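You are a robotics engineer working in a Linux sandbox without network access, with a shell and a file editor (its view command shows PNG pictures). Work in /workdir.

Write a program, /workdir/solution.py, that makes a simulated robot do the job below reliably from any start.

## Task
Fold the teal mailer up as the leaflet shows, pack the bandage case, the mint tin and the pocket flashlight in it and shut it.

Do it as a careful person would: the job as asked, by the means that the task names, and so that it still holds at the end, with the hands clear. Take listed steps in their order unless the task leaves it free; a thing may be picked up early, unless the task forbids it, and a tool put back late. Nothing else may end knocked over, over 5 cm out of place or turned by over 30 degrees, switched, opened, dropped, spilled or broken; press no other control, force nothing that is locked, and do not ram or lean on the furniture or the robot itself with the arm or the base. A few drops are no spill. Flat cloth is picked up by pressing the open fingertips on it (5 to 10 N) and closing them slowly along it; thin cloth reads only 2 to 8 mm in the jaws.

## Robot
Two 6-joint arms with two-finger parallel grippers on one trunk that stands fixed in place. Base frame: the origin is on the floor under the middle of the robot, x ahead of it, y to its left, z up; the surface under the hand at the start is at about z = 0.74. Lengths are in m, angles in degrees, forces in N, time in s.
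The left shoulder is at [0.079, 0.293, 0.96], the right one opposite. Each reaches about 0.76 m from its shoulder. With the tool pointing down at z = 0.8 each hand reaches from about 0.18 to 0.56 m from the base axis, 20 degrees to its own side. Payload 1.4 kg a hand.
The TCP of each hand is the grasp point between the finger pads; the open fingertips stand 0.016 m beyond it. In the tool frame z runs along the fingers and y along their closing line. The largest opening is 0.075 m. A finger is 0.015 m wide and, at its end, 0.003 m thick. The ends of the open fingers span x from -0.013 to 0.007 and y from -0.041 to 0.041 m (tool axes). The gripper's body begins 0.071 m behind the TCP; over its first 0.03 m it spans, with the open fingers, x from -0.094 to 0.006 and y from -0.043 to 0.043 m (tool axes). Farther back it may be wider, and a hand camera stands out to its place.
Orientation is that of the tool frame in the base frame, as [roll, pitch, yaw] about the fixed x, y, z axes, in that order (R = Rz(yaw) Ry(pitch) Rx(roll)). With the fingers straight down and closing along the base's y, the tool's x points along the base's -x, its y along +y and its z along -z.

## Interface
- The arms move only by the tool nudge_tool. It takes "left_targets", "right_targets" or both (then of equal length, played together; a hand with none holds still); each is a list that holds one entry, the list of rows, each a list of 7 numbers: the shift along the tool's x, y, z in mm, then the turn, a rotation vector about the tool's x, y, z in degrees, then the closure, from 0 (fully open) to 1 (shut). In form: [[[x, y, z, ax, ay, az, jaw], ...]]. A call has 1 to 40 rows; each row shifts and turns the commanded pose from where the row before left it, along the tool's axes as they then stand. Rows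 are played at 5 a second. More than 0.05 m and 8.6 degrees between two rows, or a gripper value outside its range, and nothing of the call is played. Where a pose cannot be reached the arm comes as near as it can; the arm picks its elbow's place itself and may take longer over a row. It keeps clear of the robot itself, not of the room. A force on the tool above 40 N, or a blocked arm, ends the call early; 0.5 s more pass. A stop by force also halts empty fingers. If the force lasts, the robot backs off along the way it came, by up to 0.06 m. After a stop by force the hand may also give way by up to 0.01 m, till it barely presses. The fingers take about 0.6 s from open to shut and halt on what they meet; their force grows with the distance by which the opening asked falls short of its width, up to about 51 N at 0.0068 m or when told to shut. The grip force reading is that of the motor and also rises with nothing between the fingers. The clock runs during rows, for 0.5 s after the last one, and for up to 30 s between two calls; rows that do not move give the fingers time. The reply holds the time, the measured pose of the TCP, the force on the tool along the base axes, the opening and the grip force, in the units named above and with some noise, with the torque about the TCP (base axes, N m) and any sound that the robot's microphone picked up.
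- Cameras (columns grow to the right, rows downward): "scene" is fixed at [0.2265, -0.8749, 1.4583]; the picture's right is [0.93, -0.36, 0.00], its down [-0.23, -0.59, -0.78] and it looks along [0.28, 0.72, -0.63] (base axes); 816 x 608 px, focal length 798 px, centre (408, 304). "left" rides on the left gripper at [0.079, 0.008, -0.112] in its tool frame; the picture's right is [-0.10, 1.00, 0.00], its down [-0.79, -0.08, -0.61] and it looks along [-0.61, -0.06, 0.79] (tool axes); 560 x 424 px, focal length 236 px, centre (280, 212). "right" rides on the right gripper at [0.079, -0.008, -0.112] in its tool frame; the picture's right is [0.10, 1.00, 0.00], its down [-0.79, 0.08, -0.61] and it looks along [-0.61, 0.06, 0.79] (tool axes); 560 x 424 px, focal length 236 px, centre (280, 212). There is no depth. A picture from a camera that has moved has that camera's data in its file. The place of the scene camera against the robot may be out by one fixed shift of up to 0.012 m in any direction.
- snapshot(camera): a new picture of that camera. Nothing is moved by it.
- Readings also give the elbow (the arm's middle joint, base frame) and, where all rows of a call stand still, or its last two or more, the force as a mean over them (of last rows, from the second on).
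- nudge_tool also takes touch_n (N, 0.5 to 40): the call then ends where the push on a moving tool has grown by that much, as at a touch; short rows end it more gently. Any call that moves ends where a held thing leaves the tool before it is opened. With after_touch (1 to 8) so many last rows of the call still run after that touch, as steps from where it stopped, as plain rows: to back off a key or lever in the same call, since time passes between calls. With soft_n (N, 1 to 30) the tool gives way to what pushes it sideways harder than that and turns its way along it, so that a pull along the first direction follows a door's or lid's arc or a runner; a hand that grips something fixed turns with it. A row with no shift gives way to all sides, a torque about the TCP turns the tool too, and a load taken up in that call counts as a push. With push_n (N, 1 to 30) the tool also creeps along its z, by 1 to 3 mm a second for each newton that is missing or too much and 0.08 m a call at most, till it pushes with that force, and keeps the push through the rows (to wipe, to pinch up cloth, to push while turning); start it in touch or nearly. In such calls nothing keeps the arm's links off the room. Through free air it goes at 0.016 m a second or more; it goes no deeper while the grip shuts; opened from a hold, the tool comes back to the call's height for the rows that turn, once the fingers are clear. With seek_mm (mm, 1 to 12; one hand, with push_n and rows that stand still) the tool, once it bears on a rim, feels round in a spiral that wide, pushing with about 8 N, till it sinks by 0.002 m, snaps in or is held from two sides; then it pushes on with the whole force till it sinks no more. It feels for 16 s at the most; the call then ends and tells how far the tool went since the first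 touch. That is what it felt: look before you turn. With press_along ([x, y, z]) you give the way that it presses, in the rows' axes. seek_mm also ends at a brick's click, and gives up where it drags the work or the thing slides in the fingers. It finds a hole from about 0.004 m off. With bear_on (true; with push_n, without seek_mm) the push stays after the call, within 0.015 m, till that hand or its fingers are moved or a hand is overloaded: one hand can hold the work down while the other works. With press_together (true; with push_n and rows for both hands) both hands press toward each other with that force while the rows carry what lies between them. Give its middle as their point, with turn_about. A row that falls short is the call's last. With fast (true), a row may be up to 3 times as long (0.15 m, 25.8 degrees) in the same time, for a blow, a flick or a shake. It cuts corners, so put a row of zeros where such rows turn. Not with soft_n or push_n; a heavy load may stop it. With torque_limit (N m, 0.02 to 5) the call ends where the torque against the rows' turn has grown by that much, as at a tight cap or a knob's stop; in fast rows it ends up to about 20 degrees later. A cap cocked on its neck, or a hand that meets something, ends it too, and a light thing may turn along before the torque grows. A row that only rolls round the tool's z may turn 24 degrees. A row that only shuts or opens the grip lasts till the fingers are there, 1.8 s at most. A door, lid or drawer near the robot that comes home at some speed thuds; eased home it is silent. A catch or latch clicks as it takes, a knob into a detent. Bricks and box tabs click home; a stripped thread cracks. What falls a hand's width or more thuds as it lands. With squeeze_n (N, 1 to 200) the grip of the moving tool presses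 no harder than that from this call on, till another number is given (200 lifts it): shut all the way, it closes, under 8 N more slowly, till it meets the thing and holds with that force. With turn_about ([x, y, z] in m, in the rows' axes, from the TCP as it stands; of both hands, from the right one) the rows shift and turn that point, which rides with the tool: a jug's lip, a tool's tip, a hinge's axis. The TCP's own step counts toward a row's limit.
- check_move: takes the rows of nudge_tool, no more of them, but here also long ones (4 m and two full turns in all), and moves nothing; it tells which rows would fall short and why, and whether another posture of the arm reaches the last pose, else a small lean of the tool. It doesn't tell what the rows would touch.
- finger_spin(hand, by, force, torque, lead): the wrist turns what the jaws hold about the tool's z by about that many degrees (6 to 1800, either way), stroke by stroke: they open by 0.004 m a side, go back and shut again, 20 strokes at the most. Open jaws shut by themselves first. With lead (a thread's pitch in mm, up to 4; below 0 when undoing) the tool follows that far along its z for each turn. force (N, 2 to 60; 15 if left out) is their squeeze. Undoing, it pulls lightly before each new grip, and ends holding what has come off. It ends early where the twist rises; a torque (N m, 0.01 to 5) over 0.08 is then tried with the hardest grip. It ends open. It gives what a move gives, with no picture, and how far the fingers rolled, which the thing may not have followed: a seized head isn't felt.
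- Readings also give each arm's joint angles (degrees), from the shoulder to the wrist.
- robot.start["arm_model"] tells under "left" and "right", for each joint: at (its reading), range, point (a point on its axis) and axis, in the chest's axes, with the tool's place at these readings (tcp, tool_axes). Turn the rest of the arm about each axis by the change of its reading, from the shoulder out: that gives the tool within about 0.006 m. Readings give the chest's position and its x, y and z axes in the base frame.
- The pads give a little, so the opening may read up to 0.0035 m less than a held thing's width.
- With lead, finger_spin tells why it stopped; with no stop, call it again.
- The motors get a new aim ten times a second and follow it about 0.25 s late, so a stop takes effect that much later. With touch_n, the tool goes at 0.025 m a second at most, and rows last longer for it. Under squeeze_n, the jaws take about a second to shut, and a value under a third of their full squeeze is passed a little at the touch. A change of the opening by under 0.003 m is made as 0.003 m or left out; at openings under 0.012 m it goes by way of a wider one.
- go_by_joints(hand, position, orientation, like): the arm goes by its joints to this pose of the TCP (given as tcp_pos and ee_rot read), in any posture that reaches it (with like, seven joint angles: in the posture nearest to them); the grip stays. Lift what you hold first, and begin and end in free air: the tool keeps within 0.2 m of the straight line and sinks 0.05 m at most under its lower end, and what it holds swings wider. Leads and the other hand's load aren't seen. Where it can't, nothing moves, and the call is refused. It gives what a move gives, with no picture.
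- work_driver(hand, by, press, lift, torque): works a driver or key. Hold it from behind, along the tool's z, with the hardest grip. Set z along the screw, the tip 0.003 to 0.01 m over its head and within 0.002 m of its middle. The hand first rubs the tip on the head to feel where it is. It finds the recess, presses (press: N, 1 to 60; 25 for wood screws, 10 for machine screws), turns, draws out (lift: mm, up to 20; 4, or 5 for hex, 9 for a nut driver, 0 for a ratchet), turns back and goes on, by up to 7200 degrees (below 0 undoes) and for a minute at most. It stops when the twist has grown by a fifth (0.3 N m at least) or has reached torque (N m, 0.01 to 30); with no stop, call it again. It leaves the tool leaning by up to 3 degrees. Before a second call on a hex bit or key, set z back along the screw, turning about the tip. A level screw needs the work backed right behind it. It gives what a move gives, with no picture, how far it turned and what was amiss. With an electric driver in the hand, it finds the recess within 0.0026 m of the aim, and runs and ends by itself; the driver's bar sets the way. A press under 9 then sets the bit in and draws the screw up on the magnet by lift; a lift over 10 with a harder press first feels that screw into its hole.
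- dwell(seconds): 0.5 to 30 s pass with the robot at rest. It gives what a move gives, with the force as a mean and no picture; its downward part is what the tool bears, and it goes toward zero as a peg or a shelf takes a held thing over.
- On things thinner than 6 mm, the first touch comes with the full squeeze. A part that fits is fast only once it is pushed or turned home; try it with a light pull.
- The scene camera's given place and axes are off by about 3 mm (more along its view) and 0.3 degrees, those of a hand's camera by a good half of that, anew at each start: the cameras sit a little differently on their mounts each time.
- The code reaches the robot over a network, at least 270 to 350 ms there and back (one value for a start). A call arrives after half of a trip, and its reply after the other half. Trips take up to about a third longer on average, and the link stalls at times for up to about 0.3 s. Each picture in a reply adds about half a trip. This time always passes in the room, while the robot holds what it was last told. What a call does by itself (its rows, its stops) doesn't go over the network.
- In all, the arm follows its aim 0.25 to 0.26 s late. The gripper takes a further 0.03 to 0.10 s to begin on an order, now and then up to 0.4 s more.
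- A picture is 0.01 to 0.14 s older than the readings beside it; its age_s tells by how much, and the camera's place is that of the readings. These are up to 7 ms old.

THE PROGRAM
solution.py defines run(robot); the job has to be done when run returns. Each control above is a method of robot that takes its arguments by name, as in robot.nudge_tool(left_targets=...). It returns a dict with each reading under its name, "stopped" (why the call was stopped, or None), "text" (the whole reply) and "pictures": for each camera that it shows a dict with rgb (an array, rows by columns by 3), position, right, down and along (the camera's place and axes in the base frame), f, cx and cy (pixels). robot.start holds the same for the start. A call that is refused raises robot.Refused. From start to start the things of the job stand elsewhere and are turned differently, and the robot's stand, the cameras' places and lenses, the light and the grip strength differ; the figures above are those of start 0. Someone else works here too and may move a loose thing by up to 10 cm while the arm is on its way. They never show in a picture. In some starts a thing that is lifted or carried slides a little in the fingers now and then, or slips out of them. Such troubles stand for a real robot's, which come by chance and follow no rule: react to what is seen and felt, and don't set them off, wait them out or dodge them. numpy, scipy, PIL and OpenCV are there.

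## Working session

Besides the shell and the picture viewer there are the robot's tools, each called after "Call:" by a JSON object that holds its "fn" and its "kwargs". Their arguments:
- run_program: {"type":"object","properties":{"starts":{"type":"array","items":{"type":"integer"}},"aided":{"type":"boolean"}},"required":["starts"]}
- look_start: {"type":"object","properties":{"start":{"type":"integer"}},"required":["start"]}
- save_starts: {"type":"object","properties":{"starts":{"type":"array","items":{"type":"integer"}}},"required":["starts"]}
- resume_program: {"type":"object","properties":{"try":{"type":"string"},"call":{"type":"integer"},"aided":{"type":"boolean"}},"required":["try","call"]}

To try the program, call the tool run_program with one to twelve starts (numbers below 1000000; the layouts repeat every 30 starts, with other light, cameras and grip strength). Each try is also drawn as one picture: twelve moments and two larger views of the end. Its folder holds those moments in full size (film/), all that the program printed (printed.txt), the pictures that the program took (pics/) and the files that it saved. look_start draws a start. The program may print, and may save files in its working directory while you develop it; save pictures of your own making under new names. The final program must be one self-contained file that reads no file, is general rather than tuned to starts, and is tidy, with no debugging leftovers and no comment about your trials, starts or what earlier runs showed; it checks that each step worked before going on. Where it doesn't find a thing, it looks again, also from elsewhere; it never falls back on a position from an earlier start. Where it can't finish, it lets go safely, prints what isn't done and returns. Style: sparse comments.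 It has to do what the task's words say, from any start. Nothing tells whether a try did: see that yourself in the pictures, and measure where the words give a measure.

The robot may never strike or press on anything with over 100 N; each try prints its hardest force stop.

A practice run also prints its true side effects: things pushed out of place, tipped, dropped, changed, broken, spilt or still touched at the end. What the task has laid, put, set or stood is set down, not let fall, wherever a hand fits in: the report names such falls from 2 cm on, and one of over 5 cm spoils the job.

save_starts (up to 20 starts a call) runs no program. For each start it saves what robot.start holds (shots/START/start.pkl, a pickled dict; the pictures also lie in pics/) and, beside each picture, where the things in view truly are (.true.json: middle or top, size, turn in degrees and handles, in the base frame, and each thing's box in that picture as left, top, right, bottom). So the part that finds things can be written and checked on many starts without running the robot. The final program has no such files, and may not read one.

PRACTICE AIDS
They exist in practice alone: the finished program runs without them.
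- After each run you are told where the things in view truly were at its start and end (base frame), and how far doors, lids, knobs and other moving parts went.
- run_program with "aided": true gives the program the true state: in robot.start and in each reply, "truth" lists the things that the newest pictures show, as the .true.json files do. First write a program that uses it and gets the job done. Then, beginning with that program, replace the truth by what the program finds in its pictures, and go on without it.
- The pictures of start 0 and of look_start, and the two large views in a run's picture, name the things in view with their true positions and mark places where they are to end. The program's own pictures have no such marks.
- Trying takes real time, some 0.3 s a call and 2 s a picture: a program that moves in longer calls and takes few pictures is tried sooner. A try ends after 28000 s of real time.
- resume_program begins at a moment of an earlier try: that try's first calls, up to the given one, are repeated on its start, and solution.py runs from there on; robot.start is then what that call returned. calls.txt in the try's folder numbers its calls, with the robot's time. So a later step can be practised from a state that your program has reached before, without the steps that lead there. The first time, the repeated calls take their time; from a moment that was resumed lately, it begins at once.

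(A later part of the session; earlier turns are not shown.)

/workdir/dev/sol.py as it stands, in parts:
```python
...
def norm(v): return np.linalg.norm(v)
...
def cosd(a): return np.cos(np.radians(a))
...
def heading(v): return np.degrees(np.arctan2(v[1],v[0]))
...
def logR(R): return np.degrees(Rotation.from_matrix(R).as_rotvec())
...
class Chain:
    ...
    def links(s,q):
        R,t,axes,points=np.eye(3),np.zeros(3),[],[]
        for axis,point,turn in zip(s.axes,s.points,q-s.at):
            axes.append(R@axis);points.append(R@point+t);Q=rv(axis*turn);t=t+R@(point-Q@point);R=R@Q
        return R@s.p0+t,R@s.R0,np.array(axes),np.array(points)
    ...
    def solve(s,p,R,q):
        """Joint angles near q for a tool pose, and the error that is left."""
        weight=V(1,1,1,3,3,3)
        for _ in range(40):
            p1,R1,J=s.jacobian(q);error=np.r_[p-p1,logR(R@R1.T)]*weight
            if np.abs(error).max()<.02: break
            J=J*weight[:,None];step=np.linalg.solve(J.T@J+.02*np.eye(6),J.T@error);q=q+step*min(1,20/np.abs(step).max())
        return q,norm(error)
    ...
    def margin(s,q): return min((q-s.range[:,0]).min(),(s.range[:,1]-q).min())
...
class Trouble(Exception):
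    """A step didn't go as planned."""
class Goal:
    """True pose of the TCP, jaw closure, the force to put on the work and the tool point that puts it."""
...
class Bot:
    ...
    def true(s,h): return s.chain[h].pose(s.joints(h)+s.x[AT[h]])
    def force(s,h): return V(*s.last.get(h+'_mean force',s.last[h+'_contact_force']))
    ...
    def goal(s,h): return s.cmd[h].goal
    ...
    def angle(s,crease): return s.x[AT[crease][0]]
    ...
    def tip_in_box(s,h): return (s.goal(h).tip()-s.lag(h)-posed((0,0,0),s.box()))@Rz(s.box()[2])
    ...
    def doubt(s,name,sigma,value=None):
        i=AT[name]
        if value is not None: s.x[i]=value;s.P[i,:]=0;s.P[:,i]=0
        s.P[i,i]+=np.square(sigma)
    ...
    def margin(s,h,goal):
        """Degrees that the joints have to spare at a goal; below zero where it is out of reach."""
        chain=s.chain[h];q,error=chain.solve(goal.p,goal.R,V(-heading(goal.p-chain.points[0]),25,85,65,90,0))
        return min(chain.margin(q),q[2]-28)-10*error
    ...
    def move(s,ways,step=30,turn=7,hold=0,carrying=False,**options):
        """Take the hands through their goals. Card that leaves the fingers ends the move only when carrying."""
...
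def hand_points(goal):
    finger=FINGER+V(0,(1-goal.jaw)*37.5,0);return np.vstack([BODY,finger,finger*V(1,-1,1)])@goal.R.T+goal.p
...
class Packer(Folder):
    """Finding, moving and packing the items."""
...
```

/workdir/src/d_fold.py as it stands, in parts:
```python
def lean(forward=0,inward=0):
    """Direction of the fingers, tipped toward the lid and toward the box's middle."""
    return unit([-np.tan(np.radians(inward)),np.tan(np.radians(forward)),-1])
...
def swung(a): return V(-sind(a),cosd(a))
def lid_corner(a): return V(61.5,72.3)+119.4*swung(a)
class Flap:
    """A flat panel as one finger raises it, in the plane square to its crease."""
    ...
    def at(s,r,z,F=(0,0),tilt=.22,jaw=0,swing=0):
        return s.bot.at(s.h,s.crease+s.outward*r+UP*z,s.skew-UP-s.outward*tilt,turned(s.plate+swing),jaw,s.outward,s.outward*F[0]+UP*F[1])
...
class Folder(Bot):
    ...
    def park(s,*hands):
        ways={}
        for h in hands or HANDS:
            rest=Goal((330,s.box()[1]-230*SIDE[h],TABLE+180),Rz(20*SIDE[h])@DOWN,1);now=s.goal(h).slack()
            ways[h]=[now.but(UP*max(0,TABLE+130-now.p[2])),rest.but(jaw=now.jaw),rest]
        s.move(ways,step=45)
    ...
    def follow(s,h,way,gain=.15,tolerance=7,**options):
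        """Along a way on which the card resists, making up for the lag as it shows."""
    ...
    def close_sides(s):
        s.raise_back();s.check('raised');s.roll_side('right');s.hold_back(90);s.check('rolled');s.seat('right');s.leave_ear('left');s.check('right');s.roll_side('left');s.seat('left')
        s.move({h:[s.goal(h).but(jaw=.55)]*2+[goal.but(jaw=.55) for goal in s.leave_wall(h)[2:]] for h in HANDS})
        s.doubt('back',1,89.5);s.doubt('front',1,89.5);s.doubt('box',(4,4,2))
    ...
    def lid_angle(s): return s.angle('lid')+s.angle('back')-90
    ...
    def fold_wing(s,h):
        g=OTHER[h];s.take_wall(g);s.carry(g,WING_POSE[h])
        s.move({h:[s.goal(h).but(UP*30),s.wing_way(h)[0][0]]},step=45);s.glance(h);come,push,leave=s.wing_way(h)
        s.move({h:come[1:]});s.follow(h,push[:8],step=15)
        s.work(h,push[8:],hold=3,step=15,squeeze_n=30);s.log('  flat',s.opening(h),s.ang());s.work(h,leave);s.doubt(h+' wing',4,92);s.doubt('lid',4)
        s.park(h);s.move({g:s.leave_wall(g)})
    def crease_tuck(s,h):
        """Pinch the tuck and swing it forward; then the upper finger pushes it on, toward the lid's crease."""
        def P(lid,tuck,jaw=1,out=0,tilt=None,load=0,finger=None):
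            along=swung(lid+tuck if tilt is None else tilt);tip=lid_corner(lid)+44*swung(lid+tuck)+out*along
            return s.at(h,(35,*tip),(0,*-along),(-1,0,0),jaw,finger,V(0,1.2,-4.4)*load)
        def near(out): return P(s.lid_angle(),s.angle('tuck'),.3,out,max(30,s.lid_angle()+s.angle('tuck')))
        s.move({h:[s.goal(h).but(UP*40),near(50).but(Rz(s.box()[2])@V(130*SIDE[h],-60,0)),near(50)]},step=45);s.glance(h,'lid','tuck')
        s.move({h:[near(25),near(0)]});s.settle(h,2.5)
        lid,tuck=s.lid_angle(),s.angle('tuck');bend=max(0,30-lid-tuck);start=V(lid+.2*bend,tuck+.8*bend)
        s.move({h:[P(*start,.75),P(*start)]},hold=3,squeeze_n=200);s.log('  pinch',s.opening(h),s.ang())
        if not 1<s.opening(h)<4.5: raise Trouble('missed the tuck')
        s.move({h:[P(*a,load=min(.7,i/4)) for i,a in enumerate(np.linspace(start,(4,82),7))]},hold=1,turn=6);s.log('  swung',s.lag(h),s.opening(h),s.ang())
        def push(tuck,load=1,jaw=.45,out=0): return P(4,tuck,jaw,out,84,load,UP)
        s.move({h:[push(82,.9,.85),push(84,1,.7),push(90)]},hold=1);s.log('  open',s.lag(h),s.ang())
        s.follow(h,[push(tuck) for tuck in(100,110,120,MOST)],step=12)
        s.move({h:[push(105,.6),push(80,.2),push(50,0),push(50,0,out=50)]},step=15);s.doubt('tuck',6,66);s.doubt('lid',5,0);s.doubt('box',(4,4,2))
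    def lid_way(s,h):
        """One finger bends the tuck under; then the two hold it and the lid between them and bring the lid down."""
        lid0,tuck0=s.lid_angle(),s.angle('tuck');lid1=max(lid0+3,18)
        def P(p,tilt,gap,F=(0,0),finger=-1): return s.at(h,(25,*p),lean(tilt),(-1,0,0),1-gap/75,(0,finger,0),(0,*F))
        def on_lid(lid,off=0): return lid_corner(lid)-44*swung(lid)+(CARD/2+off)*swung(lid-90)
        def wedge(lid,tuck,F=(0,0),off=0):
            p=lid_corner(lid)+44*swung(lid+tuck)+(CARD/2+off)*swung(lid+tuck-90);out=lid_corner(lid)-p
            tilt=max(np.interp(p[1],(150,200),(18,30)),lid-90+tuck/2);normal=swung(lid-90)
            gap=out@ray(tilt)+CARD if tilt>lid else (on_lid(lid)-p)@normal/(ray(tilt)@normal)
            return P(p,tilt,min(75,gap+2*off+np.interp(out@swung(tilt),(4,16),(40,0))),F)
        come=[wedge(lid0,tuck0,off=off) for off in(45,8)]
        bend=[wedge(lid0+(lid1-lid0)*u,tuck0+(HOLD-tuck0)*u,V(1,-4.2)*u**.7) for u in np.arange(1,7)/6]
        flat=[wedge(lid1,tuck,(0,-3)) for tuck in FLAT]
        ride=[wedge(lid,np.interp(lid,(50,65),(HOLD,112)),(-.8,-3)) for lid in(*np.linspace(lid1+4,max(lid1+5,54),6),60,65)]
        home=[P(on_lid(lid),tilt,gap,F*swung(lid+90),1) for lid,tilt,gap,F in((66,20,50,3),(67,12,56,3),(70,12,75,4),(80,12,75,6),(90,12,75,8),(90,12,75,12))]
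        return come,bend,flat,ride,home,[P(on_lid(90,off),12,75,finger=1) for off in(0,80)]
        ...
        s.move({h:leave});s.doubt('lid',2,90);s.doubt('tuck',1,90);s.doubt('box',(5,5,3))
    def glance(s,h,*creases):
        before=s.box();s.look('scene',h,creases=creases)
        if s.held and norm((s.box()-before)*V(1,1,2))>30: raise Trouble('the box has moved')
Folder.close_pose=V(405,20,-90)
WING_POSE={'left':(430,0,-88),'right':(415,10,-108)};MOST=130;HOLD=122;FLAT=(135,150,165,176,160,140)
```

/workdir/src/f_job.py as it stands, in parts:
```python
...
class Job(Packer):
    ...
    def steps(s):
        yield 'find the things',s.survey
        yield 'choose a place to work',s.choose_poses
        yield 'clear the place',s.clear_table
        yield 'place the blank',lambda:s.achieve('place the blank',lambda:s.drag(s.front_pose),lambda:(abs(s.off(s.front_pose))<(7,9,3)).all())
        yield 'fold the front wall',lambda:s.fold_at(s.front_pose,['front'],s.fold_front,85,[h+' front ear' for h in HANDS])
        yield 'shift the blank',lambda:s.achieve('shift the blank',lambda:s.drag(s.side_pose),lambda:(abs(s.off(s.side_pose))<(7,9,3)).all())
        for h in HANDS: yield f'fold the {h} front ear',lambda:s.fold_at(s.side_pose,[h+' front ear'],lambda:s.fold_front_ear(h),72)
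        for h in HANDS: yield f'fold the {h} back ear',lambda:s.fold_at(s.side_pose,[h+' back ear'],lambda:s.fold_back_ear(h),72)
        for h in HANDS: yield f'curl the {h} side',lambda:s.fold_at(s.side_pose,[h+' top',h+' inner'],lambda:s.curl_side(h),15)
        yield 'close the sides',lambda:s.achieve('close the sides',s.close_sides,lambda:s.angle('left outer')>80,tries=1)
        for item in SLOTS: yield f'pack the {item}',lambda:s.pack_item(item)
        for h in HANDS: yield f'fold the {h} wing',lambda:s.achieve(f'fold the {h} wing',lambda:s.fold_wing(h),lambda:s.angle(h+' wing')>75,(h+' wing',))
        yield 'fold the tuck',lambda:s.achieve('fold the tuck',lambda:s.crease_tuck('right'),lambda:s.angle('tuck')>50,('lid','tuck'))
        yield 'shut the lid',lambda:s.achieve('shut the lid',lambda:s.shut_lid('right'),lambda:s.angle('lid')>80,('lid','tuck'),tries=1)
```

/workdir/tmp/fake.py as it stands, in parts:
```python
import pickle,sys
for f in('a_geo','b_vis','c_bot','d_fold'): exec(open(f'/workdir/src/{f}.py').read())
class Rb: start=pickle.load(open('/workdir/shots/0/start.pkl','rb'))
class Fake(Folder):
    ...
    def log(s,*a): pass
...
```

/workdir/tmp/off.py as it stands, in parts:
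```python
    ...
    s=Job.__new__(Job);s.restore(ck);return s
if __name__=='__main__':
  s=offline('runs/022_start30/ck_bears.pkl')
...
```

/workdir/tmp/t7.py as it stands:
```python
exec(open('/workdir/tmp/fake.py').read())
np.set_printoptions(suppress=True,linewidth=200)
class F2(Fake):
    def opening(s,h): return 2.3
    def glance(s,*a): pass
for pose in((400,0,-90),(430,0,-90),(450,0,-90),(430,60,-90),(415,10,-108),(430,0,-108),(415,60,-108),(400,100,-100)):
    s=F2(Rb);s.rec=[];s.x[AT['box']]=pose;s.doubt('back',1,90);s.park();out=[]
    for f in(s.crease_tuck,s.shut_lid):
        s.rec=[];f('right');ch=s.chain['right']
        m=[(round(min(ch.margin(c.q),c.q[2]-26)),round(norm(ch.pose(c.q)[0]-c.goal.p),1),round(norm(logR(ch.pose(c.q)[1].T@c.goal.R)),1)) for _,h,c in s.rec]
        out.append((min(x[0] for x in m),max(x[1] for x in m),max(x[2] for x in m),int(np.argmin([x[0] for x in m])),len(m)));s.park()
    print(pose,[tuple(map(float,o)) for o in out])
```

```bash
cd /workdir && tmp/lg ''
```

```text
== fold the tuck 450 cpu0
CK 450 fold the tuck 771s
  searched 0.0167 0.0162 (429,-4,-91)
look 453 glance 1.7% (437,-6,-90)  | T-22,+2,-0
  pinch 2.1 | T-6,+4,-0 t3 L=10 TF=14
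  swung (1,-1,2) 2.1 | T-6,+4,+2 L=14 TF=70
  open (1,-1,-4) | T-6,+4,+2
  follow (34,13,177) (1,-0,-4) 42.0 | T-6,+4,+2 TF=98
  follow (34,21,163) (1,1,-2) 42.0 | T-6,+4,+2 L=10 TF=124
look 464 achieve 0.0% (445,-5,-89) lid=8 tuck=64 | T-14,+2,+1 L=4 TF=65
== shut the lid 464 cpu2
CK 464 shut the lid 797s
  searched 0.0173 0.0184 (445,-5,-88)
look 467 glance 1.7% (445,-5,-88)  | T-14,+2,+0
  follow (26,-4,191) (-1,-1,-3) 74.9 | T-14,+2,+0 L=9 TF=82
  follow (26,-7,168) (-1,-1,1) 74.9 | T-14,+2,+0 L=13 TF=104
  follow (26,-5,149) (-1,1,4) 41.4 | T-14,+2,+0 L=17 TF=125
  follow (25,12,150) (-0,2,-7) 23.9 | T-15,+3,+0 TF=145
  follow (25,12,150) (-0,2,-7) 23.8 | T-15,+3,+0
  follow (25,13,147) (-0,2,-4) 23.8 | T-15,+3,+0 TF=148
  follow (24,31,142) (1,3,1) 8.2 | T-15,+3,+0 TF=172
  follow (25,8,131) (-0,-1,15) 30.6 | T-20,+2,-2 L=13 TF=153
  follow (26,8,134) (-1,-1,11) 30.6 | T-20,+2,-1 t1
  follow (24,6,139) (1,1,7) 30.6 | T-20,+3,-1 t3 L=10
  follow (26,-25,133) (-1,7,7) 39.7 | T-44,-0,-1 L=13 TF=143
  follow (26,-24,133) (-1,6,7) 39.5 | T-44,-0,-1
  follow (26,-23,133) (-1,5,7) 39.5 | T-44,-0,-1
  follow (24,-27,122) (1,-5,-2) 42.9 | T-44,-0,-1
  follow (22,-35,105) (3,-7,-6) 46.4 | T-47,-0,-1 L=21 TF=137
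  follow (23,-39,103) (2,-2,-4) 46.4 | T-52,-1,-2
  follow (22,-46,85) (3,-4,-6) 50.0 | T-55,-1,-2 L=28 TF=129
  home (23,-1,111) (-1,-2,4) | T-70,+1,-2 L=9 TF=119
  home (21,-5,110) (0,-1,16) | T-70,+1,-1 L=12 TF=101
  home (21,3,107) (-0,-2,21) | T-69,+1,-1 t9 L=26
  scan lid 90.0 15 15.97776
  searched 0.617 0.0 (395,-89,-124)
look 493 achieve 0.0% (395,-89,-124) lid=11 tuck=90 | T-14,+1,+1 L=8 TF=92
CK 493 GAVE UP 844s
could not shut the lid | T-14,+1,+1
```

```bash
cd /workdir && python3 - <<'E'
import re
p='/workdir/src/d_fold.py';t=open(p).read()
a=t.index("    def lid_way");b=t.index("    def glance")
new='''    def on_lid(s,h,p,tilt,gap,F=(0,0),finger=-1): return s.at(h,(25,*p),lean(tilt),(-1,0,0),1-gap/75,(0,finger,0),(0,*F))
    def wedge(s,h,lid,tuck,F=(0,0),off=0):
        """The near fingertip on the tuck; the far finger closes in on the lid once their crease lies between the two."""
        p=lid_corner(lid)+44*swung(lid+tuck)+(CARD/2+off)*swung(lid+tuck-90);out=lid_corner(lid)-p
        tilt=max(np.interp(p[1],(150,200),(18,30)),lid-90+tuck/2);gap=(out@ray(max(tilt,lid))+CARD)/cosd(max(0,lid-tilt))
        return s.on_lid(h,p,tilt,min(75,gap+2*off+np.interp(out@swung(tilt),(4,16),(40,0))),F)
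    def take_lid(s,h):
        """Bend the tuck under and pinch it flat against the lid."""
        def above(off): return s.wedge(h,s.lid_angle(),s.angle('tuck'),off=off)
        s.move({h:[above(45).but(Rz(s.box()[2])@V(150*SIDE[h],-40,0)),above(45)]},step=45);s.glance(h,'lid','tuck')
        lid,tuck=s.lid_angle(),s.angle('tuck');forward=max(lid+3,18);s.move({h:[above(45),above(8)]},squeeze_n=40)
        s.follow(h,[s.wedge(h,lid+(forward-lid)*u,tuck+(122-tuck)*u,V(1,-4.2)*u**.7) for u in np.arange(1,7)/6],step=12)
        s.move({h:[s.wedge(h,forward,tuck,(0,-3)) for tuck in(135,150,165,176)]},step=8,hold=1)
        s.move({h:[s.goal(h).but(jaw=1)]},hold=2);s.log('  lid',s.tip_in_box(h),s.opening(h),s.ang());s.doubt('tuck',5,90)
        if not 3.5<s.opening(h)<11: raise Trouble('missed the lid')
        return forward
    def shut_lid(s,h):
        """Swing the lid down, let the tuck out against the inside of the front wall, and press the lid home."""
        start=s.take_lid(h);r=norm(s.tip_in_box(h)[1:]-(61.5,72.3))
        def P(lid,tilt,gap,F,off=0): return s.on_lid(h,V(61.5,72.3)+r*swung(lid)+(CARD/2+off)*swung(lid-90),tilt,gap,F,1)
        s.move({h:[P(lid,lid,0,(0,-4)) for lid in np.linspace(start,LOW,8)]},turn=5,hold=1,carrying=True);s.log('  down',s.tip_in_box(h),s.lag(h),s.opening(h),s.ang())
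        s.x[AT['box'][:2]]-=s.lag(h)[:2]
        for tilt,gap in((60,14),(48,26),(35,38),(22,48),(12,58)): s.move({h:[P(68,tilt,gap,(0,-3.5))]},turn=5);s.log('  out',s.tip_in_box(h),s.lag(h),s.opening(h),s.ang())
        for lid,F in((70,4),(80,6),(90,8),(90,12)): s.move({h:[P(lid,12,75,(0,-F))]},step=8,hold=2);s.log('  home',s.tip_in_box(h),s.force(h),s.ang())
        s.move({h:[P(90,12,75,(0,0),off) for off in(0,80)]});s.doubt('lid',2,90);s.doubt('tuck',1,90);s.doubt('box',(5,5,3))
'''
t=t[:a]+new+t[b:]
t=t.replace(";HOLD=122;FLAT=(135,150,165,176,160,140)",";LOW=68")
open(p,'w').write(t)
E
sed -i 's/    def opening(s,h): return 2.3/    def opening(s,h): return 4/' tmp/t7.py; python3 tmp/t7.py; tmp/rs 084 464 'shut the lid'
```

```text
(400, 0, -90) [(16.0, 0.0, 0.0, 0.0, 51.0), (18.0, 0.0, 0.0, 14.0, 77.0)]
(430, 0, -90) [(16.0, 0.0, 0.0, 0.0, 51.0), (9.0, 0.0, 0.0, 14.0, 77.0)]
(450, 0, -90) [(16.0, 0.0, 0.0, 0.0, 51.0), (2.0, 0.1, 1.7, 14.0, 77.0)]
(430, 60, -90) [(2.0, 0.2, 2.9, 15.0, 51.0), (2.0, 23.6, 2.3, 13.0, 77.0)]
(415, 10, -108) [(2.0, 0.0, 0.2, 13.0, 49.0), (2.0, 0.1, 2.2, 12.0, 75.0)]
(430, 0, -108) [(2.0, 0.0, 0.0, 13.0, 49.0), (2.0, 0.2, 2.7, 12.0, 75.0)]
(415, 60, -108) [(2.0, 14.9, 7.2, 12.0, 49.0), (2.0, 30.7, 2.8, 11.0, 75.0)]
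(400, 100, -100) [(2.0, 28.2, 3.1, 14.0, 51.0), (2.0, 39.9, 5.3, 12.0, 76.0)]
```

Call:
{"fn": "resume_program", "kwargs": {"try": "084_start31", "call": 464, "aided": true}}

```text
start 31: the program ran to its end; ended at 841 s after 24 calls; force stops 0; side effects: none; picture: runs/085_start31/film.png
truly, at the start (base frame, m): teal mailer middle [0.314, 0.168, 0.741], turned -92.0 degrees; bandage case middle [0.294, 0.521, 0.748], turned -12.0 degrees; teal mailer inside top [0.318, 0.167, 0.743], turned -92.0 degrees; mint tin middle [0.484, 0.387, 0.748], turned -33.0 degrees; pocket flashlight middle [0.208, -0.18, 0.748], turned 30.0 degrees; teal mailer right outer wall middle [0.308, 0.029, 0.741], turned to 0.0 degrees (shut 90.0, open 0.0); teal mailer right wall top middle [0.306, -0.01, 0.741], turned to 0.0 degrees (shut 90.0, open 0.0); teal mailer right front ear middle [0.213, 0.044, 0.741], turned to -0.0 degrees (shut 90.0, open 0.0); teal mailer left front ear middle [0.224, 0.299, 0.741], turned to -0.0 degrees (shut 90.0, open 0.0); teal mailer right inner wall middle [0.305, -0.048, 0.741], turned to 0.0 degrees (shut 90.0, open 0.0); teal mailer left wall top middle [0.322, 0.345, 0.741], turned to 0.0 degrees (shut 90.0, open 0.0); teal mailer left inner wall middle [0.323, 0.383, 0.741], turned to 0.0 degrees (shut 90.0, open 0.0); teal mailer left outer wall middle [0.32, 0.306, 0.741], turned to 0.0 degrees (shut 90.0, open 0.0); teal mailer right back ear middle [0.404, 0.036, 0.741], turned to 0.0 degrees (shut 90.0, open 0.0); teal mailer front wall middle [0.217, 0.172, 0.741], turned to 0.0 degrees (shut 90.0, open 0.0); teal mailer left back ear middle [0.415, 0.291, 0.741], turned to 0.0 degrees (shut 90.0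, open 0.0)
truly, at the end (base frame, m): teal mailer middle [0.418, -0.004, 0.741], turned -90.0 degrees; bandage case middle [0.419, -0.014, 0.751], turned 1.0 degrees; mint tin middle [0.422, 0.049, 0.751], turned -2.0 degrees; teal mailer right lid wing middle [0.413, -0.096, 0.82], turned to 90.3 degrees (shut 90.0, open 0.0); teal mailer right wall top middle [0.418, -0.104, 0.813], turned to 89.3 degrees (shut 90.0, open 0.0); teal mailer left lid wing middle [0.413, 0.087, 0.82], turned to 92.0 degrees (shut 90.0, open 0.0); teal mailer left wall top middle [0.418, 0.096, 0.813], turned to 89.2 degrees (shut 90.0, open 0.0); teal mailer left outer wall middle [0.418, 0.099, 0.777], turned to 89.6 degrees (shut 90.0, open 0.0); teal mailer right outer wall middle [0.418, -0.108, 0.777], turned to 89.6 degrees (shut 90.0, open 0.0); teal mailer tuck flap middle [0.367, -0.004, 0.842], turned to 105.9 degrees (shut 90.0, open 0.0); teal mailer lid middle [0.427, -0.004, 0.843], turned to 58.3 degrees (shut 90.0, open 0.0); teal mailer front wall middle [0.356, -0.004, 0.777], turned to 89.5 degrees (shut 90.0, open 0.0); leaflet middle [0.739, -0.274, 0.873], turned -97.0 degrees
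truly, parts that move: teal mailer right outer wall turns from 90 (shut) to 0 (open) degrees: 0 at the start, 0 to 89.6 on the way, 89.6 at the end; teal mailer right wall top turns from 90 (shut) to 0 (open) degrees: 0 at the start, 0 to 89.3 on the way, 89.3 at the end; teal mailer right front ear turns from 90 (shut) to 0 (open) degrees: -0 at the start, -0 to -0 on the way, -0 at the end; teal mailer left front ear turns from 90 (shut) to 0 (open) degrees: -0 at the start, -0 to 89.5 on the way, 89.5 at the end; teal mailer right inner wall turns from 90 (shut) to 0 (open) degrees: 0 at the start, 0 to 90.2 on the way, 90.2 at the end; teal mailer left wall top turns from 90 (shut) to 0 (open) degrees: 0 at the start, 0 to 89.2 on the way, 89.2 at the end; teal mailer left inner wall turns from 90 (shut) to 0 (open) degrees: 0 at the start, 0 to 90.3 on the way, 90.3 at the end; teal mailer left outer wall turns from 90 (shut) to 0 (open) degrees: 0 at the start, 0 to 89.6 on the way, 89.6 at the end
```

```bash
cd /workdir && tmp/lg ''
```

```text
== shut the lid 464 cpu1
CK 464 shut the lid 798s
  searched 0.0173 0.0182 (445,-5,-88)
look 467 glance 1.7% (445,-5,-88)  | T-14,+2,+0
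  follow (25,-3,191) (0,-1,-3) 74.9 | T-14,+2,+0 L=8 TF=82
  follow (26,-7,169) (-1,-1,1) 74.9 | T-14,+2,+0 L=13 TF=104
  follow (25,-5,151) (-0,0,2) 40.9 | T-14,+2,+0 L=16 TF=124
  lid (25,28,153) 6.3 | T-14,+3,+0 TF=172
  down (22,-25,101) (5,-3,5) 6.1 | T-14,+2,+0 L=68
  out (24,-25,99) (6,-1,7) 14.4 | T-13,-1,-1 L=71 TF=157
  out (26,-23,101) (4,1,6) 26.0 | T-13,-1,-1 TF=135
  out (25,-24,100) (4,1,6) 38.6 | T-15,-1,-1 TF=110
  out (25,-23,101) (4,0,5) 47.7 | T-15,-1,-1 TF=104
  out (24,-22,102) (2,-1,4) 57.8 | T-16,-1,-1 L=68
  home (23,-23,95) (3,2,1) | T-19,-2,-2 L=73
  home (23,-29,79) (2,1,3) | T-20,-2,-2 L=85 TF=101
  home (24,-32,68) (1,1,9) | T-21,-2,-2 L=92
  home (24,-32,68) (1,1,14) | T-21,-2,-2
  scan lid 90.0 65 1.7826271
  scan tuck 90.0 105 0.40330124
  searched 0.0746 0.0 (433,-5,-91)
look 488 achieve 0.0% (433,-5,-91) lid=62 tuck=104 | T-15,+1,+1 L=58 TF=106
CK 488 GAVE UP 839s
could not shut the lid | T-15,+1,+1
```

```bash
cd /workdir; python3 - <<'E'
import re
p='/workdir/src/d_fold.py';t=open(p).read()
a=t.index("    def on_lid");b=t.index("    def glance")
new='''    def on_lid(s,h,p,tilt,gap,F=(0,0),finger=-1): return s.at(h,(LX,*p),lean(tilt),(-1,0,0),1-gap/75,(0,finger,0),(0,*F))
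    def take_lid(s,h):
        """One finger bends the tuck under and brings the lid forward; the other closes lightly on the lid."""
        def P(lid,tuck,gap=75,load=0,off=0):
            p=on_tuck(lid,tuck,off);F=np.linalg.solve([(-z,y) for y,z in(p-lid_corner(lid),p-HINGE)],(200,170))
            return s.on_lid(h,p,np.interp(p[1],(150,205),(14,30)),gap,F*load)
        def above(off): return P(s.lid_angle(),s.angle('tuck'),off=off)
        s.move({h:[above(45).but(Rz(s.box()[2])@V(150*SIDE[h],-40,0)),above(45)]},step=45);s.glance(h,'lid','tuck')
        lid,tuck=s.lid_angle(),s.angle('tuck');s.move({h:[above(45),above(8)]})
        s.follow(h,[P(lid+(26-lid)*u*u,tuck+(HOLD-tuck)*u,np.interp(u,(.7,1),(75,54)),u**.7) for u in np.arange(1,7)/6],step=12,tolerance=5)
        s.move({h:[P(26,HOLD,44,.6).but(jaw=1)]},hold=5,squeeze_n=SQ);s.log('  lid',s.tip_in_box(h),s.opening(h),s.ang());s.doubt('tuck',5,60)
        if not 28<s.opening(h)<53: raise Trouble('missed the lid')
    def shut_lid(s,h):
        """Swing the lid down, let the tuck out against the inside of the front wall, and press the lid home."""
        s.take_lid(h);gap=s.opening(h);far=on_tuck(26,HOLD)+(gap+44)/2*ray(14)-HINGE
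        def P(lid,tilt,gap,F,up=0): return s.on_lid(h,HINGE+norm(far)*ray(heading(far)+lid-26)+V(0,up),tilt,gap,F,1)
        for lid in(34,42,50,58,66): s.move({h:[P(lid,lid-12,gap,(.5,-3)).but(jaw=1)]},turn=5,carrying=True);s.log('  down',s.lag(h),s.opening(h),s.ang())
        gap=s.opening(h)
        for tilt,more in((44,4),(32,8),(16,14)): s.move({h:[P(67,tilt,gap+more,(0,-3))]},turn=5);s.log('  out',s.tip_in_box(h),s.lag(h),s.opening(h),s.ang())
        for lid,F in((70,4),(80,6),(90,8),(90,12)): s.move({h:[P(lid,14,75,(0,-F))]},step=8,hold=2);s.log('  home',s.tip_in_box(h),s.force(h),s.ang())
        s.move({h:[P(90,14,75,(0,0),up) for up in(0,80)]});s.doubt('lid',2,90);s.doubt('tuck',1,90);s.doubt('box',(5,5,3))
'''
t=t[:a]+new+t[b:]
t=t.replace("MOST=130;LOW=68","MOST=116;HOLD=112;SQ=4;LX=10")
t=t.replace("def lid_corner(a): return V(61.5,72.3)+119.4*swung(a)\n","HINGE=V(61.5,72.3)\ndef lid_corner(a): return HINGE+119.4*swung(a)\ndef on_tuck(lid,tuck,off=0): return lid_corner(lid)+44*swung(lid+tuck)+(CARD/2+off)*swung(lid+tuck-90)\n")
t=t.replace("for tuck in(100,110,120,MOST)","for tuck in(97,104,110,MOST)").replace("s.doubt('tuck',6,66)","s.doubt('tuck',6,58)")
open(p,'w').write(t)
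p='/workdir/src/f_job.py';t=open(p).read()
t=t.replace("lambda:s.angle('tuck')>50","lambda:s.angle('tuck')>45")
open(p,'w').write(t)
E
sed -i 's/    def opening(s,h): return 4$/    def opening(s,h): return 2.3 if s.angle("tuck")<20 else 43/' tmp/t7.py; python3 tmp/t7.py; tmp/rs 081 450 'fold the tuck'
```

```text
(400, 0, -90) [(16.0, 0.0, 0.0, 0.0, 50.0), (11.0, 0.0, 0.0, 14.0, 66.0)]
(430, 0, -90) [(16.0, 0.0, 0.0, 0.0, 50.0), (2.0, 0.1, 2.5, 14.0, 66.0)]
(450, 0, -90) [(16.0, 0.0, 0.0, 0.0, 50.0), (2.0, 15.8, 5.3, 14.0, 66.0)]
(430, 60, -90) [(2.0, 0.2, 2.9, 15.0, 50.0), (2.0, 35.1, 4.5, 13.0, 66.0)]
(415, 10, -108) [(2.0, 0.0, 0.2, 13.0, 48.0), (2.0, 0.4, 6.0, 12.0, 64.0)]
(430, 0, -108) [(2.0, 0.0, 0.0, 13.0, 48.0), (2.0, 10.6, 6.5, 12.0, 64.0)]
(415, 60, -108) [(2.0, 14.9, 7.2, 12.0, 48.0), (2.0, 42.3, 6.0, 11.0, 64.0)]
(400, 100, -100) [(2.0, 28.2, 3.1, 14.0, 50.0), (2.0, 51.5, 4.8, 11.0, 65.0)]
```

Call:
{"fn": "resume_program", "kwargs": {"try": "081_start31", "call": 450, "aided": true}}

```text
start 31: the program ran to its end; ended at 847 s after 40 calls; force stops 0; side effects: none; picture: runs/086_start31/film.png
truly, at the start (base frame, m): teal mailer middle [0.314, 0.168, 0.741], turned -92.0 degrees; bandage case middle [0.294, 0.521, 0.748], turned -12.0 degrees; teal mailer inside top [0.318, 0.167, 0.743], turned -92.0 degrees; mint tin middle [0.484, 0.387, 0.748], turned -33.0 degrees; pocket flashlight middle [0.208, -0.18, 0.748], turned 30.0 degrees; teal mailer right outer wall middle [0.308, 0.029, 0.741], turned to 0.0 degrees (shut 90.0, open 0.0); teal mailer right wall top middle [0.306, -0.01, 0.741], turned to 0.0 degrees (shut 90.0, open 0.0); teal mailer right front ear middle [0.213, 0.044, 0.741], turned to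 -0.0 degrees (shut 90.0, open 0.0); teal mailer left front ear middle [0.224, 0.299, 0.741], turned to -0.0 degrees (shut 90.0, open 0.0); teal mailer right inner wall middle [0.305, -0.048, 0.741], turned to 0.0 degrees (shut 90.0, open 0.0); teal mailer left wall top middle [0.322, 0.345, 0.741], turned to 0.0 degrees (shut 90.0, open 0.0); teal mailer left inner wall middle [0.323, 0.383, 0.741], turned to 0.0 degrees (shut 90.0, open 0.0); teal mailer left outer wall middle [0.32, 0.306, 0.741], turned to 0.0 degrees (shut 90.0, open 0.0); teal mailer right back ear middle [0.404, 0.036, 0.741], turned to 0.0 degrees (shut 90.0, open 0.0); teal mailer front wall middle [0.217, 0.172, 0.741], turned to 0.0 degrees (shut 90.0, open 0.0); teal mailer left back ear middle [0.415, 0.291, 0.741], turned to 0.0 degrees (shut 90.0, open 0.0)
truly, at the end (base frame, m): teal mailer left wall top middle [0.425, 0.096, 0.813], turned to 89.2 degrees (shut 90.0, open 0.0); teal mailer right wall top middle [0.426, -0.105, 0.813], turned to 89.3 degrees (shut 90.0, open 0.0); teal mailer left outer wall middle [0.425, 0.099, 0.777], turned to 89.6 degrees (shut 90.0, open 0.0); teal mailer left inner wall middle [0.425, 0.092, 0.778], turned to 90.2 degrees (shut 90.0, open 0.0); teal mailer right outer wall middle [0.426, -0.108, 0.777], turned to 89.6 degrees (shut 90.0, open 0.0); teal mailer right lid wing middle [0.427, -0.096, 0.784], turned to 90.3 degrees (shut 90.0, open 0.0); teal mailer right inner wall middle [0.426, -0.101, 0.778], turned to 90.1 degrees (shut 90.0, open 0.0); teal mailer front wall middle [0.363, -0.005, 0.777], turned to 89.3 degrees (shut 90.0, open 0.0); teal mailer lid middle [0.426, -0.004, 0.81], turned to 91.2 degrees (shut 90.0, open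 0.0); leaflet middle [0.739, -0.274, 0.873], turned -97.0 degrees
truly, parts that move: teal mailer right outer wall turns from 90 (shut) to 0 (open) degrees: 0 at the start, 0 to 89.6 on the way, 89.6 at the end; teal mailer right wall top turns from 90 (shut) to 0 (open) degrees: 0 at the start, 0 to 89.3 on the way, 89.3 at the end; teal mailer right front ear turns from 90 (shut) to 0 (open) degrees: -0 at the start, -0 to -0 on the way, -0 at the end; teal mailer left front ear turns from 90 (shut) to 0 (open) degrees: -0 at the start, -0 to 89.6 on the way, 89.5 at the end; teal mailer right inner wall turns from 90 (shut) to 0 (open) degrees: 0 at the start, 0 to 90.1 on the way, 90.1 at the end; teal mailer left wall top turns from 90 (shut) to 0 (open) degrees: 0 at the start, 0 to 89.2 on the way, 89.2 at the end; teal mailer left inner wall turns from 90 (shut) to 0 (open) degrees: 0 at the start, 0 to 90.2 on the way, 90.2 at the end; teal mailer left outer wall turns from 90 (shut) to 0 (open) degrees: 0 at the start, 0 to 89.6 on the way, 89.6 at the end
```

```bash
cd /workdir && tmp/lg ''
```

```text
== fold the tuck 450 cpu0
CK 450 fold the tuck 771s
  searched 0.0166 0.0162 (429,-4,-91)
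look 453 glance 1.7% (437,-6,-90)  | T-22,+2,-0
  pinch 2.1 | T-8,+2,-0 t2 L=9 TF=16
  swung (2,-0,2) 2.1 | T-7,+2,+1 L=12 TF=71
  open (1,-1,-2) | T-7,+2,+1 TF=77
  follow (35,11,179) (0,1,-1) 42.0 | T-7,+2,+1 TF=96
  follow (34,15,171) (1,0,-2) 42.0 | T-7,+2,+1 TF=109
look 464 achieve 0.0% (444,-5,-89) lid=5 tuck=57 | T-14,+1,+0 L=2 TF=56
== shut the lid 464 cpu2
CK 464 shut the lid 797s
  searched 0.0285 0.0199 (444,-6,-89)
look 467 glance 2.8% (444,-5,-89)  | T-14,+1,+0
  follow (9,5,197) (1,-0,2) 74.9 | T-14,+1,+0 L=8 TF=79
  follow (10,-5,180) (0,-5,-4) 74.9 | T-14,+1,+0 L=13 TF=92
  follow (10,-6,179) (0,-3,-3) 74.9 | T-14,+1,+0
  follow (10,-24,147) (-0,3,1) 53.6 | T-14,+1,+0 L=22 TF=111
  lid (8,-17,148) 43.5 | T-14,+2,+0 TF=118
  down (-4,-1,-2) 40.1 | T-16,+1,-1 L=30 TF=121
  down (0,-2,1) 39.9 | T-16,+1,-1 L=42 TF=118
  down (3,-2,5) 39.9 | T-16,+1,-1 L=53 TF=114
  down (6,-2,5) 33.8 | T-15,+1,-1 L=64
  down (6,-3,8) 33.8 | T-15,+1,-1 L=73 TF=111
  out (9,-32,103) (7,-1,7) 37.8 | T-15,+1,-1 TF=102
  out (10,-32,103) (7,0,7) 40.9 | T-15,+1,-1
  out (11,-32,103) (7,1,8) 47.9 | T-15,+1,-1
  home (12,-35,97) (2,2,1) | T-19,+1,-1
  home (12,-40,75) (1,-1,2) | T-19,+1,-1 L=88 TF=91
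  home (12,-42,69) (1,1,10) | T-19,+1,-1 L=91 TF=88
  home (12,-42,69) (1,-2,13) | T-19,+1,-1
look 490 achieve 0.0% (439,-7,-90) lid=90 tuck=90 | T-14,+3,+0
CK 490 END 845s
| T-14,+3,+0
```

```bash
cd /workdir; cat tmp/t2.py; echo; cat tmp/t6.py; ls tmp; python3 - <<'E'
import json,glob
for i in range(30):
    T={}
    for f in glob.glob(f'/workdir/shots/{i}/pics/*.true.json'):
        d=json.load(open(f));d=d if isinstance(d,list) else d.get('things',d)
        for t in d: T[t['name']]=t
    print(i,[(n[:12],[round(v*1000) for v in t['centre'][:2]],t.get('yaw')) for n,t in T.items() if n in('leaflet','teal mailer')],[n for n in T if 'mailer' not in n and n not in('leaflet','bandage case','mint tin','pocket flashlight')])
E
```

```text
import sys,pickle,json,glob,os,time;sys.path.insert(0,'/workdir/dev');os.chdir('/workdir/tmp')
from sol import *
L=pickle.load(open('leaf.pkl','rb'))
for k in range(30):
    class Rb: start=pickle.load(open(f'../shots/{k}/start.pkl','rb'))
    Tr={}
    for f in glob.glob(f'../shots/{k}/pics/*.true.json'): Tr.update({t['name']:t for t in json.load(open(f))['things']})
    tr=lambda n:V(Tr[n]['centre'][0]*1000,Tr[n]['centre'][1]*1000,Tr[n]['yaw'])
    s=Dev(Rb);s.x[AT['box']]=tr('teal mailer');s.leaflet=L[k];s.items={n:tr(n) for n in ITEMS};t=time.time()
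    s.choose_poses();r=s.route(s.box(),s.front_pose);gap=min(s.leaflet_gap(posed(FOOTPRINT,p)) for p in r[1:]);busy=s.busy()
    out=f'{k} A{s.front_pose.round()} B{s.side_pose.round()} g{gap:.0f},{s.leaflet_gap(posed(np.vstack([FOOTPRINT,SIDE_WORK]),s.side_pose)):.0f}'
    for it in sorted(ITEMS,key=lambda item:s.items[item][0]):
        h=s.hand_for(it)
        if s.in_the_way(it,busy):
            g=s.best_grip(h,it,False);sp=s.free_spot(h,it,busy);out+=f' | {it[0]} '+('PULL' if g is None else f'{g.turn%180},{g.tilt},{g.slant}')+f' {sp[:2]}';s.items[it]=sp
            if s.in_the_way(it,busy): out+=' STILL'
    print(out.replace('.',''),f'{time.time()-t:.0f}s' if k==0 else '')

exec(open('/workdir/tmp/fake.py').read())
np.set_printoptions(suppress=True,linewidth=200)
def cp(s,h,c): return Goal(c.pose[0],c.pose[1],c.goal.jaw)
for pose in((355,25,-91),(375,0,-90),(385,0,-90),(370,70,-90)):
    s=Fake(Rb);s.rec=[];s.x[AT['box']]=pose;s.park();s.rec=[]
    for n,v in(('front',80),('left front ear',88),('right front ear',88),('left back ear',94),('right back ear',94),('left top',20),('right top',20),('left inner',10),('right inner',10)): s.x[AT[n]]=v
    def go(n,f,*a): s.stage=n;f(*a)
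    go('t1',s.take_ear,'left',-7);go('s1',s.swing_back,'left',-7,50,76);go('t2',s.take_ear,'right',45);go('l1',s.leave_ear,'left');go('s2',s.swing_back,'right',45,94,94)
    go('t3',s.take_ear,'left',50);go('l2',s.leave_ear,'right');s.held['left']=s.on_ear('left',85,50,76,F=-9*UP);go('hold',s.move,{'left':[s.held['left']]});go('roll',s.roll_side,'right');s.force=lambda h:V(0,0,22);go('seat',s.seat,'right');go('l3',s.leave_ear,'left');go('rollL',s.roll_side,'left');go('seatL',s.seat,'left')
    out={}
    for st,h,c in s.rec:
        P=handpts(c.goal.jaw)@c.pose[1].T+c.pose[0];m=np.minimum(np.maximum(P[:,0]-158,P[:,2]-860),P[:,0]-120);i=m.argmin()
        if m[i]<out.get(st,(999,))[0]: out[st]=(round(m[i]),P[i].round(),round(s.chain[h].margin(c.q)))
    print(pose,{k:v for k,v in out.items() if v[0]<45})
a.png
build.py
cal1.pkl
cal1.py
cal2.py
exp.py
fake.py
geo.py
gv.py
gv2.py
job_hook.py
leaf.pkl
lg
log.txt
m0.png
m12.png
m18.png
m24.png
m6.png
mont.py
off.py
reach.py
rec.py
rect.py
rs
sheet.py
stiff.py
stiff2.py
sweep.pkl
t1.py
t2.py
t3.py
t4.py
t5.py
t6.py
t7.py
top.py
0 [('teal mailer', [404, -29], -96.0)] []
1 [('teal mailer', [314, 168], -92.0)] []
2 [('teal mailer', [509, 31], 46.0)] []
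3 [('teal mailer', [431, -43], -103.0)] []
4 [('teal mailer', [481, 141], -36.0)] []
5 [('teal mailer', [352, 7], -99.0)] []
6 [('teal mailer', [418, -100], -102.0)] []
7 [('teal mailer', [424, -33], -69.0)] []
8 [('teal mailer', [320, 70], -96.0)] []
9 [('teal mailer', [353, 18], -116.0)] ['mail time stamp']
10 [('teal mailer', [427, 116], -111.0)] []
11 [('teal mailer', [380, -153], -81.0)] []
12 [('teal mailer', [463, 92], -58.0)] []
13 [('teal mailer', [365, -40], -100.0)] []
14 [('teal mailer', [365, -61], -24.0)] []
15 [('teal mailer', [349, -78], -81.0)] []
16 [('teal mailer', [285, 2], -113.0)] []
17 [('teal mailer', [301, -85], -105.0)] []
18 [('teal mailer', [314, 5], -106.0)] []
19 [('teal mailer', [457, -34], 174.0)] []
20 [('teal mailer', [428, 69], -97.0)] ['mail time stamp']
21 [('teal mailer', [351, 13], -108.0)] []
22 [('teal mailer', [521, 108], 54.0)] []
23 [('teal mailer', [410, -129], -80.0)] []
24 [('teal mailer', [375, -1], -106.0)] []
25 [('teal mailer', [471, 130], -32.0)] []
26 [('teal mailer', [466, -126], -27.0)] []
27 [('teal mailer', [332, 111], -94.0)] []
28 [('teal mailer', [294, 88], -81.0)] []
29 [('teal mailer', [380, 60], -100.0)] []
```

```bash
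cd /workdir && python3 - <<'E'
p='/workdir/src/d_fold.py';t=open(p).read()
a=t.index("    def shut_lid");b=t.index("    def glance")
new='''    def shut_lid(s,h):
        """Swing the lid down, let the tuck out against the inside of the front wall, and press the lid home."""
        s.take_lid(h);far=on_tuck(26,112)+(s.opening(h)+44)/2*ray(14)-HINGE
        def P(lid,tilt,gap,F,up=0): return s.on_lid(h,HINGE+norm(far)*ray(heading(far)+lid-26)+V(0,up),tilt,gap,F,1)
        for lid in(36,46,54,59,63,67,71):
            s.move({h:[P(lid,lid-12,s.opening(h),(.5,-2.5)).but(jaw=1)]},turn=5,carrying=True);s.log('  down',s.lag(h),s.opening(h),s.ang())
            if heading(s.tip_in_box(h)[1:]-HINGE)-heading(far)+26>65.5: break
        gap=s.opening(h);s.move({h:[P(67,tilt,gap+more,(0,-3)) for tilt,more in((44,4),(32,8),(16,14))]},turn=5,squeeze_n=20);s.log('  out',s.tip_in_box(h),s.lag(h),s.opening(h),s.ang())
        s.move({h:[P(lid,14,75,(0,-F)) for lid,F in((70,4),(80,6),(90,8),(90,12))]},step=6,hold=4);s.log('  home',s.tip_in_box(h),s.force(h),s.ang())
        s.move({h:[P(90,14,75,(0,0),up) for up in(0,80)]});s.doubt('lid',2,90);s.doubt('tuck',1,90);s.doubt('box',(5,5,3))
'''
t=t[:a]+new+t[b:]
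t=t.replace("(LX,*p)","(10,*p)").replace("HOLD-tuck","112-tuck").replace("P(26,HOLD,44","P(26,112,44").replace("squeeze_n=SQ","squeeze_n=4").replace("110,MOST","110,116").replace(";MOST=116;HOLD=112;SQ=4;LX=10","")
open(p,'w').write(t)
E
cat > tmp/t8.py <<'E'
exec(open('/workdir/tmp/fake.py').read())
for f in('e_items',): exec(open(f'/workdir/src/{f}.py').read())
np.set_printoptions(suppress=True,linewidth=200)
L=pickle.load(open('/workdir/tmp/leaf.pkl','rb'))
class F2(Fake):
    gap=9
    def opening(s,h): return s.gap
    def force(s,h): return V(0,0,22)
    def glance(s,*a): pass
    leaflet_gap=Packer.leaflet_gap
def report(s):
    m=[(min(s.chain[h].margin(c.q),c.q[2]-26),norm(s.chain[h].pose(c.q)[0]-c.goal.p)+norm(logR(s.chain[h].pose(c.q)[1].T@c.goal.R))) for _,h,c in s.rec]
    P=np.vstack([np.vstack([hand_points(Goal(*c.pose,c.goal.jaw)),s.chain[h].links(c.q)[3][3:]+V(35,-20,-20)]) for _,h,c in s.rec])
    plat=np.minimum(np.maximum(P[:,0]-158,P[:,2]-860),P[:,0]-120).min();g=[]
    for k in range(30): s.leaflet=L[k];g.append(s.leaflet_gap(P))
    bad=' '.join(f'{k}:{g[k]:.0f}' for k in range(30) if g[k]<25)
    return f"J{min(x[0] for x in m):.0f}/{max(x[1] for x in m):.0f} P{plat:.0f} L[{bad}]"
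def fresh(pose,**a):
    s=F2(Rb);s.rec=[];s.x[AT['box']]=pose
    for k,v in a.items(): s.doubt(k.replace('_',' '),1,v)
    s.park();s.rec=[];return s
if __name__=='__main__':
  print([(k,L[k].round().tolist()) for k in range(30) if L[k][0]<600])
  for pose in((400,0,-90),(415,10,-108),(405,10,-105),(400,40,-108),(415,50,-108)):
    out=[]
    for h in HANDS:
        s=fresh(pose,back=90);s.gap=2.3;s.crease_tuck(h);a=report(s);s.park();s.rec=[];s.gap=43;s.shut_lid(h);out+=[h,a,report(s)]
    print('lid',pose,*out)
  for h,poses in(('left',((430,0,-88),(415,0,-88),(415,20,-80),(415,20,-72),(405,20,-90),(415,40,-80))),('right',((415,10,-108),(405,10,-105),(400,40,-108),(415,50,-108),(415,20,-100)))):
    for pose in poses:
        s=fresh(pose,back=90);WING_POSE[h]=pose;s.fold_wing(h);rec=s.rec;out=[]
        for g in HANDS: s.rec=[r for r in rec if r[1]==g];out+=[g,report(s)]
        print('wing',h,pose,*out)
  for pose in((405,20,-90),(405,50,-90),(390,30,-90),(405,70,-90),(400,50,-84)):
    s=fresh(pose,front=88,left_front_ear=88,right_front_ear=88,left_back_ear=92,right_back_ear=92,left_inner=30,right_inner=30);s.gap=2.3;s.close_pose=V(*pose);s.close_sides();rec=s.rec;out=[]
    for g in HANDS: s.rec=[r for r in rec if r[1]==g];out+=[g,report(s)]
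    print('close',pose,*out)
E
python3 tmp/t8.py
```

```text
[(4, [585.0, -95.0, -69.0]), (5, [527.0, -185.0, -81.0]), (11, [556.0, -296.0, -83.0]), (16, [471.0, -193.0, -84.0]), (19, [596.0, -303.0, -84.0]), (25, [524.0, -151.0, -69.0])]
lid (400, 0, -90) left J16/0 P25 L[] J11/0 P43 L[] right J16/0 P25 L[] J11/0 P43 L[]
lid (415, 10, -108) left J3/0 P35 L[] J22/0 P47 L[] right J2/0 P46 L[] J2/6 P57 L[]
lid (405, 10, -105) left J4/0 P25 L[] J23/0 P37 L[] right J6/0 P34 L[] J2/13 P51 L[]
lid (400, 40, -108) left J2/2 P24 L[] J26/0 P32 L[] right J2/3 P31 L[] J2/28 P43 L[]
lid (415, 50, -108) left J2/2 P35 L[] J26/0 P46 L[] right J2/6 P46 L[] J2/41 P57 L[]
wing left (430, 0, -88) left J14/0 P110 L[] right J31/0 P36 L[]
wing left (415, 0, -88) left J16/0 P110 L[] right J31/0 P22 L[]
wing left (415, 20, -80) left J18/0 P110 L[] right J30/0 P35 L[]
wing left (415, 20, -72) left J18/0 P100 L[] right J30/0 P51 L[]
wing left (405, 20, -90) left J3/0 P110 L[] right J30/0 P12 L[]
wing left (415, 40, -80) left J18/0 P109 L[] right J30/0 P36 L[]
wing right (415, 10, -108) left J31/0 P49 L[] right J18/0 P98 L[]
wing right (405, 10, -105) left J31/0 P33 L[] right J18/0 P100 L[]
wing right (400, 40, -108) left J31/0 P33 L[] right J18/0 P96 L[]
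wing right (415, 50, -108) left J31/0 P47 L[] right J17/0 P96 L[]
wing right (415, 20, -100) left J31/0 P33 L[] right J18/0 P110 L[]
close (405, 20, -90) left J20/0 P57 L[] right J14/0 P59 L[]
close (405, 50, -90) left J23/0 P56 L[] right J9/0 P60 L[]
close (390, 30, -90) left J24/0 P43 L[] right J16/0 P46 L[]
close (405, 70, -90) left J25/0 P56 L[] right J4/0 P61 L[]
close (400, 50, -84) left J20/0 P42 L[] right J7/0 P64 L[]
```

```bash
cd /workdir && python3 -c "import black" 2>&1; python3 -c "import yapf" 2>&1; python3 -c "import autopep8" 2>&1; python3 -c "import pyflakes" 2>&1; cat > tmp/t9.py <<'E'
__name__='x';exec(open('/workdir/tmp/t8.py').read())
for pose in((420,-5,-106),(425,0,-102),(420,0,-100),(430,-5,-104),(415,-10,-102)):
    s=fresh(pose,back=90);s.gap=2.3;s.crease_tuck('left');a=report(s);s.park();s.rec=[];s.gap=43;s.shut_lid('left');b=report(s)
    s=fresh(pose,back=90);WING_POSE['right']=pose;s.fold_wing('right');rec=s.rec;out=[]
    for g in HANDS: s.rec=[r for r in rec if r[1]==g];out+=[g,report(s)]
    q=np.array([c.q for _,h,c in rec if h=='right']);print(pose,a,b,*out,q[:,4].max().round(),np.abs(np.diff(q,axis=0)).max(0).round())
E
python3 tmp/t9.py
```

```text
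Traceback (most recent call last):
  File "<string>", line 1, in <module>
    import black
ModuleNotFoundError: No module named 'black'
Traceback (most recent call last):
  File "<string>", line 1, in <module>
    import yapf
ModuleNotFoundError: No module named 'yapf'
Traceback (most recent call last):
  File "<string>", line 1, in <module>
    import autopep8
ModuleNotFoundError: No module named 'autopep8'
Traceback (most recent call last):
  File "<string>", line 1, in <module>
    import pyflakes
ModuleNotFoundError: No module named 'pyflakes'
(420, -5, -106) J7/0 P39 L[] J10/0 P52 L[] left J30/0 P50 L[] right J18/0 P104 L[] 90.0 [4. 4. 3. 9. 6. 8.]
(425, 0, -102) J9/0 P44 L[] J6/0 P58 L[] left J31/0 P47 L[] right J18/0 P110 L[] 90.0 [ 4.  5.  4. 10.  6.  9.]
(420, 0, -100) J10/0 P40 L[] J7/0 P54 L[] left J31/0 P39 L[] right J18/0 P110 L[] 90.0 [ 4.  6.  5. 11.  6. 10.]
(430, -5, -104) J9/0 P49 L[] J2/0 P60 L[] left J30/0 P56 L[] right J18/0 P110 L[] 90.0 [4. 5. 4. 9. 6. 9.]
(415, -10, -102) J10/0 P35 L[] J5/0 P48 L[] left J30/0 P38 L[] right J18/0 P110 L[] 90.0 [ 4.  5.  5. 11.  6. 10.]
```

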